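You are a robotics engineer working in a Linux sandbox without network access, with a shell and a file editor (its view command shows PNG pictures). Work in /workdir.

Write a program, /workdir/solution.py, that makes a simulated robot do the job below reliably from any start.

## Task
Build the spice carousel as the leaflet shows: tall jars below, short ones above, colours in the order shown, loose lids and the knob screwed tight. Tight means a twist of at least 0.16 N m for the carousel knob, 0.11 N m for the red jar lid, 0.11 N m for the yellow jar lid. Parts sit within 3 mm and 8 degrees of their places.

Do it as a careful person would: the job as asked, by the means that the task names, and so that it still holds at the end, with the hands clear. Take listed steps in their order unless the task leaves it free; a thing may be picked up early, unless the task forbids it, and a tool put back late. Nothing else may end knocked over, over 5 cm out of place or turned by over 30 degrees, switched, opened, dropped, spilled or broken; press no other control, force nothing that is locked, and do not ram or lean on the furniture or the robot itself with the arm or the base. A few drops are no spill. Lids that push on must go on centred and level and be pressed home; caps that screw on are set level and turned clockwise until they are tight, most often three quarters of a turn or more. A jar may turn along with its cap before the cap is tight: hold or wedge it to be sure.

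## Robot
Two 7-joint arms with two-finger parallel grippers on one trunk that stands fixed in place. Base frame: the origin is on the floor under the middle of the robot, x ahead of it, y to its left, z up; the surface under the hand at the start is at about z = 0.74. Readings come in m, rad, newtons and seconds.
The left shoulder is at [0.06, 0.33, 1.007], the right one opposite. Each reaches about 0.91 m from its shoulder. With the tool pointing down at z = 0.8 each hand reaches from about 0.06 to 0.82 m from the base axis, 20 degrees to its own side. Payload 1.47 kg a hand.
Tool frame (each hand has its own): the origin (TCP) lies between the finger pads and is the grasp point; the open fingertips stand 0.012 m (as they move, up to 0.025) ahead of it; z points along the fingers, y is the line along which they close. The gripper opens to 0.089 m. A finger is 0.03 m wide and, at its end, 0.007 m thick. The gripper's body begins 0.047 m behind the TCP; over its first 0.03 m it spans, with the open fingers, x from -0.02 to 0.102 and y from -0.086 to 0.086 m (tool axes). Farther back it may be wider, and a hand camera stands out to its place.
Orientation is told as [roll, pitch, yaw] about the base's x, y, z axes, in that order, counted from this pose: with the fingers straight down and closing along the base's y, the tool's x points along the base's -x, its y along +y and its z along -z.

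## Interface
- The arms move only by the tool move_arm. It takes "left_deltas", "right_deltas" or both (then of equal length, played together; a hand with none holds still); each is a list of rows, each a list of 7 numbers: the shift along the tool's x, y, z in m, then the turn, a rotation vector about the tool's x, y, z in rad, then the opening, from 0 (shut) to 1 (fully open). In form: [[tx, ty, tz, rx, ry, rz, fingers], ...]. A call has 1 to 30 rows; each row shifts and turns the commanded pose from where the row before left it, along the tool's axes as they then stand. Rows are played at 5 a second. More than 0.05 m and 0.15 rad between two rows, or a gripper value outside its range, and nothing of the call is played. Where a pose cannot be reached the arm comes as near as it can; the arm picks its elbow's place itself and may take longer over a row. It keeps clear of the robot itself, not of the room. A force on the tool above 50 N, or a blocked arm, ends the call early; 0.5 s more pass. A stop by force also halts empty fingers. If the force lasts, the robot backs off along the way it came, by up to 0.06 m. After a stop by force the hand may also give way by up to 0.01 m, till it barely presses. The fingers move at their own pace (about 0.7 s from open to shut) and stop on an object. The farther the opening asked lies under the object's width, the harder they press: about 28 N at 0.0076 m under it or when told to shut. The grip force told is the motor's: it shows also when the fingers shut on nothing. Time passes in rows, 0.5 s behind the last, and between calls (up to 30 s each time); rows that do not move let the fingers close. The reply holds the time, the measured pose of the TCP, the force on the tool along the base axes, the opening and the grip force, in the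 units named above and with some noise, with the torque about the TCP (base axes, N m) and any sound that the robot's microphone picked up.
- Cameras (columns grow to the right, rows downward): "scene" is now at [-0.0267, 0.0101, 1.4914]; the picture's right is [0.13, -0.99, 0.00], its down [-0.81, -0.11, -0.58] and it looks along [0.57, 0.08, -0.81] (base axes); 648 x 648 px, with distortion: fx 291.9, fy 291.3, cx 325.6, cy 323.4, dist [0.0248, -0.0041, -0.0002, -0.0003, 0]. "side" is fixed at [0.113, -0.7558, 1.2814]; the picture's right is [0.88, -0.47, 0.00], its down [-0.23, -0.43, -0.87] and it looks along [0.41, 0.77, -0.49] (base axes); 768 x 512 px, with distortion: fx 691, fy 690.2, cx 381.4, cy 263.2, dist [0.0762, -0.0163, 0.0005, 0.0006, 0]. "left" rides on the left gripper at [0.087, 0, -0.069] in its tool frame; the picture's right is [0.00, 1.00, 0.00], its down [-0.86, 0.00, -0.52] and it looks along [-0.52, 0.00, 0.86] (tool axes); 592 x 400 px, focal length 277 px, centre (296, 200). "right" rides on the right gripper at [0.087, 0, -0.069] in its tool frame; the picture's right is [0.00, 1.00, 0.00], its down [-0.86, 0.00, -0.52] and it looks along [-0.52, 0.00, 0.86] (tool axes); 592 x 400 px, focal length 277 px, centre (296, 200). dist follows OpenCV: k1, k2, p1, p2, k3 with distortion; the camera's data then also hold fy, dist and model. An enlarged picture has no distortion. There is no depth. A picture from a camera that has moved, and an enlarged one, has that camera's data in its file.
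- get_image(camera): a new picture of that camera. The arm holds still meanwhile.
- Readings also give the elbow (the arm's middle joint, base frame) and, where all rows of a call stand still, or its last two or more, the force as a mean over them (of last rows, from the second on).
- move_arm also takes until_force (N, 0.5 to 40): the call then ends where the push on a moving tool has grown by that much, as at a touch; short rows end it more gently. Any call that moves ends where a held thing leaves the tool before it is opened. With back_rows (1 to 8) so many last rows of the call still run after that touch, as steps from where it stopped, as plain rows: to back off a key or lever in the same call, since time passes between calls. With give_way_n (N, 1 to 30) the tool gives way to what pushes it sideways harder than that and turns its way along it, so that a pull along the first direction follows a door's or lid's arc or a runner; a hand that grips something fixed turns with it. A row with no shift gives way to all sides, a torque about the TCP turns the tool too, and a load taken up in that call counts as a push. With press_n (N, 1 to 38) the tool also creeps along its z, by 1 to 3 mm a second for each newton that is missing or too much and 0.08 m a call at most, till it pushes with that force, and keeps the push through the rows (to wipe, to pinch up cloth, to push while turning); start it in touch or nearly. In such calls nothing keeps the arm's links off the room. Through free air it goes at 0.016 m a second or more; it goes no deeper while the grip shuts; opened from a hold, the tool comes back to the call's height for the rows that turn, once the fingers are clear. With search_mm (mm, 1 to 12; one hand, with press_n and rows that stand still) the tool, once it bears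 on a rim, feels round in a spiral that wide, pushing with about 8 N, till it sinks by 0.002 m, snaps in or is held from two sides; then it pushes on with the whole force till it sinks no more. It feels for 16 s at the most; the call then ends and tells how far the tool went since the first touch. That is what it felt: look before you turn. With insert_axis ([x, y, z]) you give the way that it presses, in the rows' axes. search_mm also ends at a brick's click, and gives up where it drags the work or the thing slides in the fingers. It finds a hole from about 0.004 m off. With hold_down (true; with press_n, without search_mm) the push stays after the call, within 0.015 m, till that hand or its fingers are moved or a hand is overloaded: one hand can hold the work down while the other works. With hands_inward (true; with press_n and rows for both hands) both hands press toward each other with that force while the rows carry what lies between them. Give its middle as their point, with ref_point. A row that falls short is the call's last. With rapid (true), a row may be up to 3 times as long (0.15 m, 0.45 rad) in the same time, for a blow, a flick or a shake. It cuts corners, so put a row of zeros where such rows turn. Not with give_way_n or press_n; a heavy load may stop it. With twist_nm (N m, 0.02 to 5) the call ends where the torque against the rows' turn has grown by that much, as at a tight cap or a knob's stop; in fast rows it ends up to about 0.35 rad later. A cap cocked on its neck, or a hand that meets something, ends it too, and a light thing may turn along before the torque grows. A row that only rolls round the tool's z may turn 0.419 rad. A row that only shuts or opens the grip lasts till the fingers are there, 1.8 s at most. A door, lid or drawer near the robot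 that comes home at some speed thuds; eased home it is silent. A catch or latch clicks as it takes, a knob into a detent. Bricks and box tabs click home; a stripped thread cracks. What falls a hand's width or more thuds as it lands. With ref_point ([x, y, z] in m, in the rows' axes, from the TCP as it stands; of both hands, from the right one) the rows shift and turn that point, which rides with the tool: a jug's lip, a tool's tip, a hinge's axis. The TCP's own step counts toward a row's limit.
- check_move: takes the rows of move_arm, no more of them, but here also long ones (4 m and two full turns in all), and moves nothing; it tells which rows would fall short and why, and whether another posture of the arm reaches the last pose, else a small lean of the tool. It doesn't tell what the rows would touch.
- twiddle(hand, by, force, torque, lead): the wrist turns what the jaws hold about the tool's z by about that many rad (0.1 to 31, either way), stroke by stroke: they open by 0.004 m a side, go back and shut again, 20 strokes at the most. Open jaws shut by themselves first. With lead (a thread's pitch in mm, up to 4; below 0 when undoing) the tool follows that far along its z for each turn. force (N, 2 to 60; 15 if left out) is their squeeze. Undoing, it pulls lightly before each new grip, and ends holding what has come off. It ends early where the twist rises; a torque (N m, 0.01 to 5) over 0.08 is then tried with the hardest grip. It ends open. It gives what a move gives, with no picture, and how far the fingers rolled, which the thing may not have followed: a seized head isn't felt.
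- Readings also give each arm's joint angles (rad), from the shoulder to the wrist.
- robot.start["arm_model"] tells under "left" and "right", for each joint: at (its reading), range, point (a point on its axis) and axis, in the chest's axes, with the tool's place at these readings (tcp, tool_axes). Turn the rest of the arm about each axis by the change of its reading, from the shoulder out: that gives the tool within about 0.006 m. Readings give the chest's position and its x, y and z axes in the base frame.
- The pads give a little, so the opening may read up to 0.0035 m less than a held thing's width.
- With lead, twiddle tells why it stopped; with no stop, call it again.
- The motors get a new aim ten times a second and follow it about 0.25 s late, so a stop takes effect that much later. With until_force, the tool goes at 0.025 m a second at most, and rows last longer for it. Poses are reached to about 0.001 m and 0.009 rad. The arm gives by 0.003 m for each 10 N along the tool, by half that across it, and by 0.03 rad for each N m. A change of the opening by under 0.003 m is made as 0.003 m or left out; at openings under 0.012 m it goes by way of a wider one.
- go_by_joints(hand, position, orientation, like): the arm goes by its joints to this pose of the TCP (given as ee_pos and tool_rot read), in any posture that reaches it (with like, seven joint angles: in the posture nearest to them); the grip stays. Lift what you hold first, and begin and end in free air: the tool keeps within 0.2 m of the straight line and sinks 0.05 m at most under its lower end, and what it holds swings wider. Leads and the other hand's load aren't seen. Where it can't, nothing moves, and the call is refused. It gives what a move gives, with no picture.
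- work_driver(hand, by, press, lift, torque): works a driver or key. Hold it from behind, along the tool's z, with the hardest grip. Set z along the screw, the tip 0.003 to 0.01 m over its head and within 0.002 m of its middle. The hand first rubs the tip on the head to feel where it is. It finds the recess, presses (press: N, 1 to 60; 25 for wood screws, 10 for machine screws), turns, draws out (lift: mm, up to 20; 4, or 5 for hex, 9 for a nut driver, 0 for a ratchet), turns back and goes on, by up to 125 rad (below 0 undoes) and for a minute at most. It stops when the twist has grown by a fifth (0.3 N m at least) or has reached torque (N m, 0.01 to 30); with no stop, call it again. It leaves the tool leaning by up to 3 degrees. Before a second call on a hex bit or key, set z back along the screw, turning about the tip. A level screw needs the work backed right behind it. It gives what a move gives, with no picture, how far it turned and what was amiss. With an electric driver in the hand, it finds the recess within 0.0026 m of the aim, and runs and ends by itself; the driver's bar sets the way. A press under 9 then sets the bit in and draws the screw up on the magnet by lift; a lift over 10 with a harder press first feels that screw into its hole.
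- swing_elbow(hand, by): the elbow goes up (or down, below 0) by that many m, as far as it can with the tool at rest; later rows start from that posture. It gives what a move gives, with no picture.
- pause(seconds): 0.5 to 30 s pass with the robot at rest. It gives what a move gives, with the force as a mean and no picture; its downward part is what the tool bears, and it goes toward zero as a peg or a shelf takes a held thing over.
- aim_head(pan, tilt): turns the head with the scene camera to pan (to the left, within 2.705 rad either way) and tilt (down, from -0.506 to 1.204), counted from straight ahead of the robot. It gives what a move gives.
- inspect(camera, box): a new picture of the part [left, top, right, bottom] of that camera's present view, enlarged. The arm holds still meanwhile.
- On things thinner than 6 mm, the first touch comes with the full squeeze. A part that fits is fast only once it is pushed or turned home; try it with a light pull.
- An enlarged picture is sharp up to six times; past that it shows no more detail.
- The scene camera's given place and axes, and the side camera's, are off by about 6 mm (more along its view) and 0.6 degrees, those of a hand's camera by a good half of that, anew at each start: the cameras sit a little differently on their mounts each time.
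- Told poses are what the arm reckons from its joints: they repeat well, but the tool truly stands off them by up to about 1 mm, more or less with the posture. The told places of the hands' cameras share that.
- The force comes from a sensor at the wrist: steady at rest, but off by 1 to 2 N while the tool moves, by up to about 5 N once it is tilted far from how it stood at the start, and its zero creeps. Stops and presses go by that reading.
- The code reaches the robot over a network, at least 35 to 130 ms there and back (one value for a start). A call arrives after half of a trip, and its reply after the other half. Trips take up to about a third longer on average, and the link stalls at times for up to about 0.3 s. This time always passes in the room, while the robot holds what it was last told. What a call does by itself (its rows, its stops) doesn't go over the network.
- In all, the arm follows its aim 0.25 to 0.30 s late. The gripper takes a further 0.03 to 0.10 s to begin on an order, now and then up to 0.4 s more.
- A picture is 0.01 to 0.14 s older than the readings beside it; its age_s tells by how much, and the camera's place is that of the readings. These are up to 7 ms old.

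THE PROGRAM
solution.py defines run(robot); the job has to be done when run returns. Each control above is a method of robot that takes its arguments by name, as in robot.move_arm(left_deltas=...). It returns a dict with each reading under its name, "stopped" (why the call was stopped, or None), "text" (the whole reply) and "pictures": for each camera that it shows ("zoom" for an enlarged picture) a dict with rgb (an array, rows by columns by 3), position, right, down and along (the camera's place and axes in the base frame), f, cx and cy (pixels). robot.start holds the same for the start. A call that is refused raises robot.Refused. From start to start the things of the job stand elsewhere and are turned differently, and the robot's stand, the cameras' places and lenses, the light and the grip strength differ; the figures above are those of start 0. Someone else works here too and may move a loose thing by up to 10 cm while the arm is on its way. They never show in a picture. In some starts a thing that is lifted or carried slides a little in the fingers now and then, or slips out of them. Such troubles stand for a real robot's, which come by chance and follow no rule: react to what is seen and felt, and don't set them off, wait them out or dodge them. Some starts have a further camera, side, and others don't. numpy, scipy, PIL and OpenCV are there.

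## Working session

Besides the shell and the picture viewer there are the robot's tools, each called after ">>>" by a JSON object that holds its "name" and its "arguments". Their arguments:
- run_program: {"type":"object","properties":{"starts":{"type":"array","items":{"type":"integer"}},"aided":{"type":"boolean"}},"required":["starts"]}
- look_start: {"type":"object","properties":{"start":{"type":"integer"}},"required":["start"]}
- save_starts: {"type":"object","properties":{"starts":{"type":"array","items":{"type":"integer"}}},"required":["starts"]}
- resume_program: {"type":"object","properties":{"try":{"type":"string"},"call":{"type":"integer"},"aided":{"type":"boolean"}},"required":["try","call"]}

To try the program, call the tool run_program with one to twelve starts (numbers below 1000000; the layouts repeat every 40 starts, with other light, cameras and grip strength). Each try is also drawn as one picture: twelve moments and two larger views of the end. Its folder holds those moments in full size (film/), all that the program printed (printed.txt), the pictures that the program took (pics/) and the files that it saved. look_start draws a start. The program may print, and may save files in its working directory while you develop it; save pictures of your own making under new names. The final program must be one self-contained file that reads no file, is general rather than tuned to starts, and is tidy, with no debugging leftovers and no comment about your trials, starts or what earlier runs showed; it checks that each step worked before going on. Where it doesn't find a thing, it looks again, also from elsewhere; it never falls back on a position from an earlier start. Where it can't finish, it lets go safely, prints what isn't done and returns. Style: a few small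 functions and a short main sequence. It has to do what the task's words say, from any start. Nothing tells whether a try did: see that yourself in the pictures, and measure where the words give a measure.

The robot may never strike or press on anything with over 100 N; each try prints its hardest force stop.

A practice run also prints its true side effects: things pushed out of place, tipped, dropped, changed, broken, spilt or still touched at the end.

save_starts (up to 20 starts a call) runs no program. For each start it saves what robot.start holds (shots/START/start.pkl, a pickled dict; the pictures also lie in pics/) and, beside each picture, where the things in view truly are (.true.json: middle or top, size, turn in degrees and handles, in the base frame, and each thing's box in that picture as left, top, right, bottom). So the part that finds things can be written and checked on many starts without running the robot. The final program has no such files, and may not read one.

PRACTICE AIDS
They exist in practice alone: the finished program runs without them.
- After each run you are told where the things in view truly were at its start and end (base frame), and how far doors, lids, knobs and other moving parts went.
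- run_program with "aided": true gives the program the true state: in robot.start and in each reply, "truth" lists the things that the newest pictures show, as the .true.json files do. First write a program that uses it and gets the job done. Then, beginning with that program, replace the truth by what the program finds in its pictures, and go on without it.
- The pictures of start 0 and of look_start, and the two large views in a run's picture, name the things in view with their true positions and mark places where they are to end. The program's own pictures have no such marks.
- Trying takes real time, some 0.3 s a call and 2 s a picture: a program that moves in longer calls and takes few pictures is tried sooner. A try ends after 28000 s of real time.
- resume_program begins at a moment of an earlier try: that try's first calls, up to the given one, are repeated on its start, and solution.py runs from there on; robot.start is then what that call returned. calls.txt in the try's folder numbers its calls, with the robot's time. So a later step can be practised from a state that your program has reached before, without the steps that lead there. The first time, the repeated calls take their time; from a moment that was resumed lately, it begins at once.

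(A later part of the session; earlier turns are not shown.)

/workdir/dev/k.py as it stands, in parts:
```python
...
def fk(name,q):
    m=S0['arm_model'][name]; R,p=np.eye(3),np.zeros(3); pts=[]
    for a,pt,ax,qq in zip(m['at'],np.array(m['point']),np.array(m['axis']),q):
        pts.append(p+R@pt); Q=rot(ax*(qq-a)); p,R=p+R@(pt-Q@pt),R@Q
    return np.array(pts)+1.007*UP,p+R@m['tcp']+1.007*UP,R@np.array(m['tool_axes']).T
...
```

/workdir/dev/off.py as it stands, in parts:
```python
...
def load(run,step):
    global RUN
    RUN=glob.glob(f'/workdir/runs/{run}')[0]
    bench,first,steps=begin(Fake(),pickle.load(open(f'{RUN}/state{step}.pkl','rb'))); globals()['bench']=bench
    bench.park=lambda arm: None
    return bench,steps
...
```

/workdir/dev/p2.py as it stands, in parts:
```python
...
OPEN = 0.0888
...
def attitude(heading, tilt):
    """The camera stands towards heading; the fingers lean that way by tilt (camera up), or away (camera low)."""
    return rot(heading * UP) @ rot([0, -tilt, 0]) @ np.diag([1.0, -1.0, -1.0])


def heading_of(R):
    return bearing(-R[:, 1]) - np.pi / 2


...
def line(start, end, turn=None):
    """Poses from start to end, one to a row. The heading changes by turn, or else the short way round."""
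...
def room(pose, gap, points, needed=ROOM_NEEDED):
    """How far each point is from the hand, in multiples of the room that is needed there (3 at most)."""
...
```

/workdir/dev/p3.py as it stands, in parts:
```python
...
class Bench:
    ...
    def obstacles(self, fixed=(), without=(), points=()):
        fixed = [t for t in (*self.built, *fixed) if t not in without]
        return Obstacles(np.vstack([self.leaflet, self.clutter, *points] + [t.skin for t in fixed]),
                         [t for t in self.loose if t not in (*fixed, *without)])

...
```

```bash
cd /workdir/dev; sed -n '/^\[20[0-9]/,/^\[26/p' ../runs/035_start1/log.txt | cut -c1-150 | head -12; echo ...; grep -A14 -E "^== (8|9|10|11) " ../runs/035_start1/log.txt | grep -v "check:" | cut -c1-130 | tail -32; echo; sed -n '/^== 8/,/^== 10/p' ../runs/035_start2/log.txt | cut -c1-130
```

```text
[204/44]    check: left hand would fall short: row 15, 16, 17 (row 15: the arm is stretched; short by 0.022 m and 0.087 rad; another posture of the ar
[205/44] take black tall jar [0.4809 0.0791 0.788 ] left hold 1 head -0.4 -1.67 cost 0.0 0.32
   ! 213 left ['(row 8: the arm is stretched; short by 0.018 m and 0.087 rad)']
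   ! 214 left ['(row 1: the arm is stretched; short by 0.024 m and 0.105 rad)']
   ! 215 left ['(row 1: the arm is stretched; short by 0.024 m and 0.105 rad)']
   ! 216 left ['(row 1: the arm is stretched; short by 0.024 m and 0.105 rad)']
Trouble: the left arm falls short
[224/45] resurvey
   ! 229 left ['(row 2: joint 5, 6 at its end (1 is at the shoulder); short by 0.006 m and 0.052 rad)']
   ! 245 left ['(row 7: joint 6, 7 at its end (1 is at the shoulder); short by 0.023 m and 0.122 rad)']
[248/57]    refit wood tray 0.78 [-0.0153 -0.189   0.2066] [ 0.7073 -0.0979  0.7719] [-0.0562 -0.013 ] -2.712
[248/57] costs green 0.92 blue 0.52 black 0.55
...
[633/101]    refit wood tray 0.83 [0.6967 0.1998 0.5877] [ 0.7064 -0.0978  0.7744] [-0.0191 -0.0104] 2.878
[635/101] take red lid [ 0.4856 -0.0199  0.753 ] right hold 0 head 0.52 0.27 cost 0.0 0
[649/103]    steady sees 1.0 [-5.1 -0.8  1.3] [ 0.0159 -0.0092]
[655/103]    steadied 0.0416 [1.1 0.3 0.8] [ 0.6378 -0.0763  0.817 ]
[657/104]    in hand 0.94 [-2.1  0.1  1.8] [ 0.0053 -0.0197 -0.0001] 0.0429
[657/104]    refit wood tray 0.91 [-0.1226 -1.3341 -0.2826] [ 0.7063 -0.0992  0.7741] [-0.0104  0.0021] 2.873
[657/104]    refit red open tall jar 1.09 [-0.8 -1.8  1.5] [ 0.6516 -0.0833  0.7765] [-0.031   0.0016] 2.873
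[662/104]    lowered True [0.4 0.3 2. ] [0.2 1.2 1.2]
[680/104]    stroke 5.0 True -0.12 [ 0.1  0.7 -0.4] 0.0425 0.879
[690/104]    stroke 5.26 True 0.33 [ 0.4  0.2 -0.7] 0.0425 0.8793
--
== 10 sleeve call 700 clock 954.0 real 622
[701/105] take white sleeve [ 0.5497 -0.1224  0.781 ] right hold 1 head 0.52 0.26 cost 0.0 0.0
[712/107]    in hand 0.7 [ 1.55    0.2415 -1.1871] [0.0027 0.0011 0.0033] 0.0229
[712/107]    refit wood tray 0.82 [ 3.1 -2.5  0.1] [ 0.7045 -0.0992  0.773 ] [ 0.0022 -0.0008] 2.857
[717/107]    lowered False [ 1.3993  0.8457 -0.097 ] [1.8 1.3 2.7]
[721/108]    refit white sleeve 0.86 [2.9 0.2 0.6] [ 0.7074 -0.099   0.8026] [-0.0026 -0.0006] -0.135
== 11 upper tray call 721 clock 984.0 real 642
[722/108] take wood tray [ 0.7566 -0.3295  0.761 ] right hold 0 head 0.04 0.26 cost 0.0 0.0
[731/110]    in hand 1.1 [-0.1486  0.3504  0.5241] [-0.0016  0.0011 -0.0013] 0.0249
[731/110]    refit wood tray 0.28 [-1.7  0.1  0.4] [ 0.7028 -0.0991  0.7734] [0.0046 0.0066] 2.847
Trouble: the wood tray isn't where it should be
[741/110] resurvey
[765/122]    refit wood tray 0.38 [ 1.5756  0.0753 -0.4996] [ 0.7043 -0.099   0.7729] [-0.01    0.0037] 2.828
Trouble: the wood tray isn't where it should be
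[773/122] resurvey
[797/134]    refit wood tray 0.42 [ 1.9  0.6 -0. ] [ 0.7062 -0.0985  0.7728] [-0.0306 -0.009 ] 2.811
Trouble: the wood tray isn't where it should be
[805/134] resurvey
[829/146]    refit wood tray 0.44 [ 0.9262  0.2653 -0.3388] [ 0.7071 -0.0982  0.7725] [-0.0364 -0.0161] 2.799
Trouble: the wood tray isn't where it should be
FAILED 11 upper tray troubles 6 resurveys 6

== 8 yellow lid call 264 clock 424.7 real 310
[266/54] crew 1.38 left turn -0.4 hold 1 sweep 0.52
[267/54] turn -0.399 by yellow open tall jar right 2
[269/55]    refit wood tray 0.82 [-0.4278  0.4782 -0.4399] [ 0.6738 -0.0554  0.7686] [ 0.0157 -0.0029] 2.735
[269/55]    refit yellow open tall jar 0.94 [-0.5633  1.1094  0.9157] [ 0.6272 -0.09    0.7759] [0.0009 0.0066] 2.735
[278/56]    refit wood tray 0.85 [0.1827 0.2986 0.7406] [ 0.674  -0.0551  0.7694] [ 0.0109 -0.0077] 2.329
[280/56] take yellow lid [ 0.446  -0.1525  0.753 ] left hold 1 head -0.79 0.51 cost 0.0 0
[295/58]    steady sees 0.85 [-2.7 -0.4 -0.4] [0.0299 0.0089]
[303/58]    steadied 0.0416 [-0.4  1.3  0.7] [ 0.6043 -0.0713  0.8202]
[306/59]    in hand 0.97 [-1.0976 -0.1618  0.7923] [-0.0079 -0.0142 -0.0013] 0.0424
[306/59]    refit wood tray 0.73 [-0.4655 -0.6755  1.1391] [ 0.6735 -0.0558  0.7705] [ 0.0066 -0.0244] 2.331
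[306/59]    refit yellow open tall jar 0.97 [ 0.7315  0.6728 -0.3618] [ 0.6178 -0.0687  0.7768] [-0.0016  0.0053] 2.331
[310/59]    lowered False [-0.0532 -0.365   1.5043] [-0.6  1.   4.9]
[346/59]    stroke 5.52 True -0.132 [-0.4  0.8  0.1] 0.0428 0.8782
[356/59]    stroke 5.77 True 0.37 [ 1.2 -0.3  0. ] 0.0428 0.8779
[357/59] tight after 5.77
[364/60]    refit wood tray 0.73 [2.  1.1 1. ] [ 0.6755 -0.0547  0.7715] [-0.0065 -0.0099] 2.35
[364/60]    refit yellow tall jar 0.95 [-2.   0.6 -0.2] [ 0.618  -0.068   0.7771] [-0.0037  0.004 ] 2.35
== 9 tall red jar's lid call 366 clock 600.5 real 422
[367/60] crew 1.66 right turn 0.24 hold 0 sweep 1.05
[368/60] turn 0.237 by yellow tall jar right 2
[370/61]    refit wood tray 0.81 [-0.9101 -0.1716  0.142 ] [ 0.6746 -0.0549  0.7716] [ 0.004  -0.0203] 2.327
[370/61]    refit yellow tall jar 1.06 [ 1.3319 -1.34   -0.418 ] [ 0.6182 -0.0683  0.7773] [-0.0007  0.001 ] 2.328
[381/62]    refit wood tray 0.86 [-0.004  -0.6828 -0.5834] [ 0.6746 -0.0556  0.7711] [ 0.0085 -0.0166] 2.561
[382/62] take red lid [ 0.5283 -0.0585  0.753 ] right hold 0 head -0.79 -0.03 cost 0.08 0
[384/63]    strayed? wood knob 0.39 0.25
[395/64]    steady sees 0.92 [-2.1  2.8 -1.7] [ 0.0259 -0.0236]
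[401/64]    steadied 0.042 [ 1.8  0.8 -1.2] [ 0.6177 -0.0174  0.8207]
[403/65]    in hand 0.85 [-1.1767 -0.2403 -1.5875] [-0.0139 -0.0036  0.    ] 0.0428
[403/65]    refit wood tray 0.86 [-0.8295 -0.0292 -1.1366] [ 0.6738 -0.0556  0.7699] [ 0.0119 -0.0216] 2.555
[403/65]    refit red open tall jar 0.7 [-0.6  2.3 -0.8] [ 0.6255 -0.0238  0.7765] [ 0.0141 -0.0293] 2.555
[408/65]    lowered False [-0.1949  0.5986 -1.481 ] [ 0.   2.  -0.5]
[421/65]    stroke 3.14 False 0.07 [-1.5  1.9  9.3] 0.0428 0.8771
[428/65]    stroke 5.15 True -0.122 [ 0.3  2.3 -0.4] 0.0428 0.8755
[438/65]    stroke 5.4 True 0.37 [-0.3  0.5 -0.3] 0.0428 0.8758
[439/65] tight after 5.4
[446/66]    refit wood tray 0.73 [-0.6037 -0.7914  1.3431] [ 0.6732 -0.0564  0.7713] [ 0.0033 -0.0075] 2.541
[446/66]    refit red tall jar 0.76 [-3.7  3.5 -0.4] [ 0.6216 -0.0203  0.7766] [ 0.0118 -0.0178] 2.541
== 10 sleeve call 447 clock 738.4 real 509
```

View /workdir/runs/035_start1/film.png

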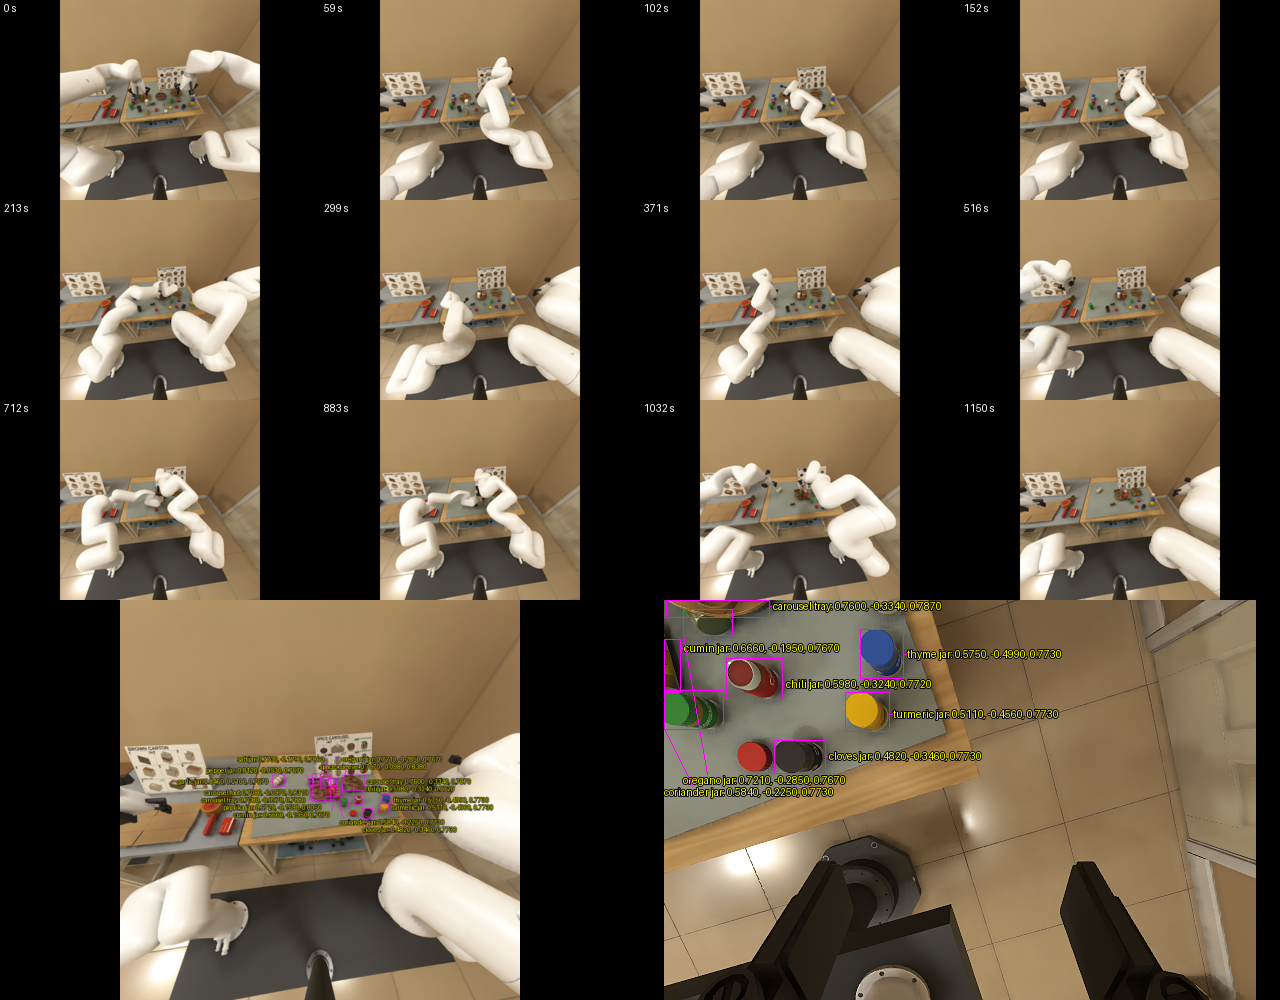

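```bash
cd /workdir/dev; cat > v.py <<'P'
import sys,glob,cv2,numpy as np,os
ims=[];run=None
for a in sys.argv[1:]:
    if '_' in a: run=a; fs=[f for f in sorted(glob.glob(f'/workdir/runs/{run}/pics/*.png')) if not os.path.basename(f).startswith('000')]; continue
    im=cv2.resize(cv2.imread(fs[int(a)]),(414,280),interpolation=cv2.INTER_AREA); cv2.putText(im,f'{run} {a}',(3,14),0,.45,(255,255,255)); ims.append(im)
while len(ims)%3: ims.append(ims[0]*0)
cv2.imwrite('/workdir/a.png',np.vstack([np.hstack(ims[i:i+3]) for i in range(0,len(ims),3)]))
P
python3 v.py 035_start1 108 109 110 035_start2 62 64 68 035_start27 60 62 113; grep -n "^   !" ../runs/035_start2/log.txt | cut -c1-130 | head -5; sed -n '/^== 10/,/^== 12/p' ../runs/035_start2/log.txt | cut -c1-130
```

```text
229:   ! 787 left ['(row 13: joint 6 at its end (1 is at the shoulder); short by 0.004 m and 0.07 rad)']
230:   ! 788 left ['(row 1: joint 6 at its end (1 is at the shoulder); short by 0.004 m and 0.087 rad)']
231:   ! 789 left ['(row 1: joint 6 at its end (1 is at the shoulder); short by 0.004 m and 0.087 rad)']
232:   ! 790 left ['(row 1: joint 5, 6 at its end (1 is at the shoulder); short by 0.005 m and 0.087 rad)']
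234:   ! 792 left ['(row 1: joint 5, 6 at its end (1 is at the shoulder); short by 0.009 m and 0.0 rad)']
== 10 sleeve call 447 clock 738.4 real 509
[448/66] take white sleeve [0.594  0.0829 0.781 ] left hold 1 head -0.52 -0.52 cost 0.0 0.0
[457/68]    in hand 0.69 [ 1.474  -0.0713 -0.9329] [-0.0021  0.0011 -0.0026] 0.0228
[457/68]    refit wood tray 0.67 [ 1.119  -0.5863 -0.9679] [ 0.6743 -0.057   0.7703] [ 0.0118 -0.021 ] 2.559
[462/68]    lowered True [-0.7344  1.1241 -0.0961] [ 1.   0.6 -0.7]
[466/69]    refit white sleeve 0.81 [-1.2  1.7  0.4] [ 0.6733 -0.0557  0.8024] [-0.0043  0.0056] -0.131
== 11 upper tray call 466 clock 766.5 real 521
[468/69] take wood tray [ 0.685  -0.2699  0.761 ] right hold 0 head 0.01 0.52 cost 0.0 0.0
[479/71]    in hand 1.11 [-0.4457  0.0992  0.8884] [ 0.0019 -0.0036  0.0015] 0.0249
[479/71]    refit wood tray 0.53 [ 0.5  2.5 -2.2] [ 0.6748 -0.0545  0.7681] [ 0.0125 -0.0076] 2.56
[484/71]    lowered False [-1.108  -0.054   0.2007] [-0.8  1.1  1.7]
[488/72]    refit wood tray 1.08 [-2.1 -0.7 -1.4] [ 0.6729 -0.0553  0.8706] [0.002  0.0033] 0.361
== 12 short jars call 488 clock 797.7 real 537
```

View /workdir/a.png

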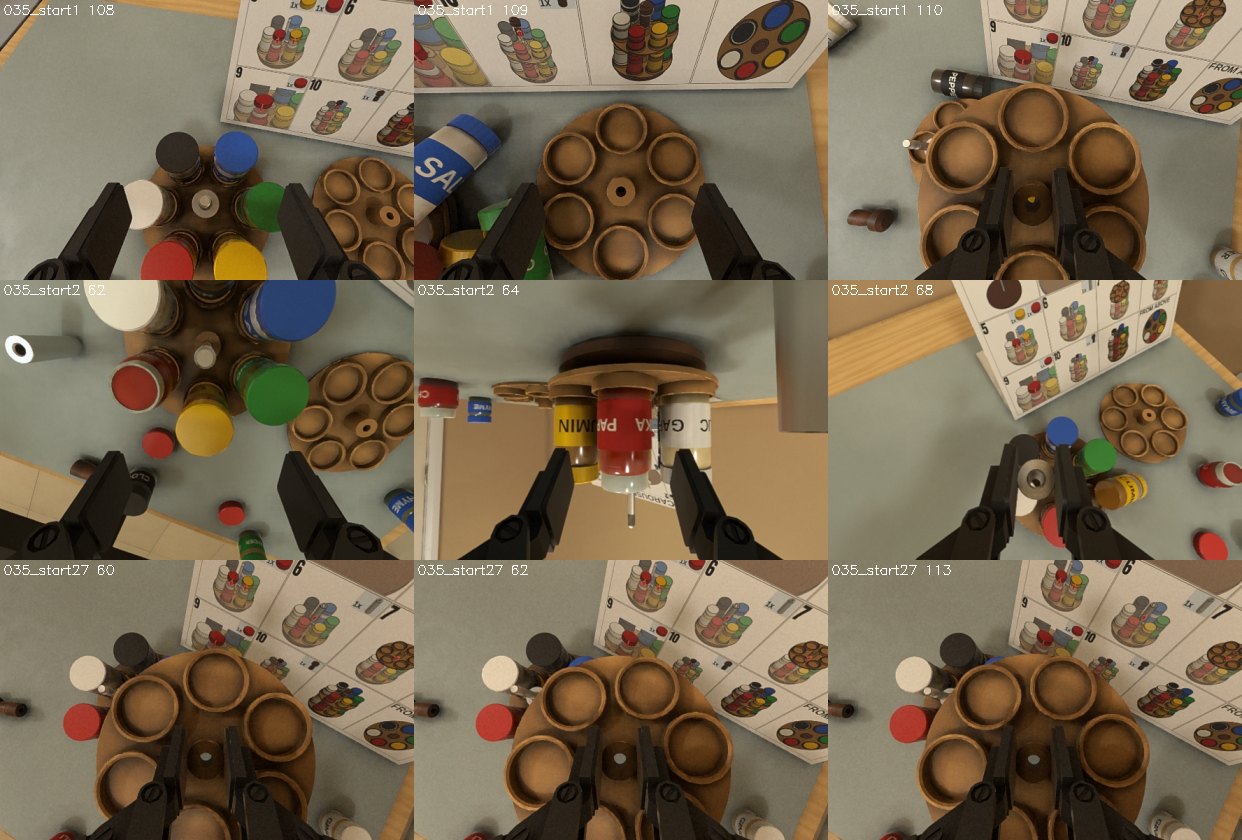

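```bash
cd /workdir/dev; cat > k2.py <<'P'
from k import *
r,a,lo,hi=sys.argv[1],int(sys.argv[2]),int(sys.argv[3]),int(sys.argv[4])
J=np.loadtxt(f'/workdir/runs/{r}/joints.txt')
for row in J[(J[:,0]>=lo)&(J[:,0]<=hi)&(J[:,-2]==a)]:
    q=row[1+16*a:8+16*a]; P,t,R=fk(('left','right')[a],q)
    print(int(row[0]),q.round(1),'tcp',t.round(2),'z',R[:,2].round(1),'head',round(heading_of(R),1),'wrist',P[4].round(2),'elbow',P[3].round(2))
P
python3 k2.py 035_start1 1 719 727; python3 k2.py 035_start2 0 440 456; sed -n '721,726p' ../runs/035_start1/calls.txt
```

```text
719 [ 1.1  0.6 -0.7  1.8  1.8  0.1 -1.4] tcp [ 0.7  -0.1   0.93] z [ 0.8  0.2 -0.6] head 0.3 wrist [ 0.48 -0.08  1.07] elbow [ 0.18 -0.17  1.23]
720 [ 1.1  0.6 -0.7  1.8  1.8  0.1 -1.4] tcp [ 0.7  -0.1   0.93] z [ 0.8  0.2 -0.6] head 0.3 wrist [ 0.48 -0.08  1.07] elbow [ 0.18 -0.17  1.23]
723 [ 0.7  0.8 -0.8  1.7  1.4  0.4 -1. ] tcp [ 0.75 -0.33  0.87] z [ 0.6  0.  -0.8] head 0.0 wrist [ 0.56 -0.27  1.04] elbow [ 0.26 -0.2   1.19]
724 [ 0.7  0.8 -0.8  1.7  1.5  0.4 -1.1] tcp [ 0.75 -0.33  0.84] z [ 0.6  0.  -0.8] head 0.0 wrist [ 0.57 -0.27  1.01] elbow [ 0.27 -0.2   1.18]
726 [ 0.7  0.8 -0.8  1.7  1.4  0.4 -1. ] tcp [ 0.75 -0.33  0.84] z [ 0.6  0.  -0.8] head 0.0 wrist [ 0.57 -0.27  1.01] elbow [ 0.27 -0.2   1.18]
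727 [ 0.6  0.9 -0.7  1.7  1.6  0.3 -1.2] tcp [ 0.75 -0.33  0.79] z [ 0.6  0.  -0.8] head 0.0 wrist [ 0.58 -0.27  0.97] elbow [ 0.29 -0.2   1.15]
444 [0.4 0.6 0.2 1.8 2.8 0.2 0.2] tcp [ 0.62 -0.02  0.82] z [ 0.6 -0.5 -0.6] head -3.9 wrist [0.48 0.08 1.02] elbow [0.25 0.24 1.22]
445 [0.3 0.2 0.3 2.2 2.7 0.3 0.3] tcp [0.55 0.04 0.88] z [ 0.6 -0.5 -0.6] head -3.9 wrist [0.41 0.13 1.08] elbow [0.17 0.29 1.28]
447 [-0.2 -0.7 -0.3  2.5 -0.2  1.  -0.2] tcp [0.36 0.54 1.07] z [ 0.4  0.1 -0.9] head 0.3 wrist [0.21 0.48 1.27] elbow [-0.1   0.31  1.26]
449 [ 0.9  0.4 -0.6  2.4 -0.6 -0.6  0.6] tcp [0.59 0.09 0.88] z [ 0.7 -0.4 -0.6] head -0.5 wrist [0.4  0.24 0.98] elbow [0.19 0.23 1.26]
451 [ 1.   0.4 -0.7  2.4 -0.4 -0.6  0.5] tcp [0.59 0.09 0.88] z [ 0.7 -0.3 -0.6] head -0.4 wrist [0.38 0.21 0.98] elbow [0.17 0.21 1.26]
452 [ 1.   0.6 -0.7  2.4 -0.3 -0.7  0.5] tcp [0.59 0.09 0.83] z [ 0.7 -0.3 -0.6] head -0.4 wrist [0.38 0.21 0.93] elbow [0.2  0.18 1.22]
453 [ 1.   0.6 -0.7  2.4 -0.3 -0.7  0.5] tcp [0.59 0.09 0.83] z [ 0.7 -0.3 -0.6] head -0.4 wrist [0.38 0.21 0.93] elbow [0.2  0.18 1.23]
454 [ 1.   0.6 -0.7  2.4 -0.3 -0.7  0.5] tcp [0.59 0.09 0.83] z [ 0.7 -0.3 -0.6] head -0.4 wrist [0.38 0.21 0.93] elbow [0.2  0.18 1.23]
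455 [ 1.   0.5 -0.7  2.4 -0.3 -0.6  0.5] tcp [0.59 0.09 0.86] z [ 0.7 -0.3 -0.6] head -0.4 wrist [0.38 0.21 0.96] elbow [0.18 0.2  1.25]
456 [ 0.2  0.4  0.2  1.9 -0.6 -0.   0.5] tcp [ 0.67 -0.02  1.01] z [ 0.7 -0.4 -0.6] head -0.5 wrist [0.49 0.13 1.11] elbow [0.21 0.28 1.26]
721 984.1 s get_image
722 984.3 s check_move
723 986.6 s move_arm
724 987.6 s move_arm
725 987.7 s get_image
726 988.8 s move_arm
```

```bash
cd /workdir/dev; python3 v.py 035_start2 65 66 67; python3 k2.py 035_start2 1 438 446 | cut -c1-100; cat > t3.py <<'P'
from off import *
import off
bench,steps=load('035_start1',11); arm=bench.arms[1]
a=arm.pose; b=(np.array([.75,-.33,.87]),attitude(0.04,.66)); ob=bench.obstacles()
print([round(float(room(p,OPEN,ob.points).min()),1) for p in line(a,b)])
print([round(float(room((a[0]+(b[0]-a[0])*t,a[1]),OPEN,ob.points).min()),1) for t in np.linspace(0,.4,20)])
P
python3 t3.py
```

```text
438 [ 1.1  0.9 -0.9  1.3  0.7  1.3  0.4] tcp [ 0.63 -0.03  0.88] z [-0.  0. -1.] head -0.3 wrist [ 0
439 [ 1.1  0.9 -0.9  1.3  0.7  1.3  0.4] tcp [ 0.63 -0.03  0.88] z [-0.  0. -1.] head -0.3 wrist [ 0
440 [ 1.1  0.9 -0.9  1.3  0.7  1.3  0.4] tcp [ 0.63 -0.03  0.88] z [-0.  0. -1.] head -0.3 wrist [ 0
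441 [ 1.   0.9 -1.   1.2  0.7  1.4  0.4] tcp [ 0.63 -0.03  0.93] z [-0.  0. -1.] head -0.3 wrist [ 0
442 [ 1.   0.9 -1.   1.2  0.7  1.4  0.4] tcp [ 0.63 -0.03  0.93] z [-0.  0. -1.] head -0.3 wrist [ 0
443 [ 2.   0.7 -2.8  2.5  0.5  1.1 -0.7] tcp [ 0.36 -0.54  1.07] z [ 0.4 -0.1 -0.9] head -0.3 wrist 
[3.0, 3.0, 3.0, 3.0, 3.0, 3.0, 3.0]
[3.0, 3.0, 3.0, 3.0, 3.0, 3.0, 3.0, 3.0, 0.5, 0.0, 0.0, 0.0, 1.1, 3.0, 3.0, 3.0, 3.0, 3.0, 3.0, 3.0]
```

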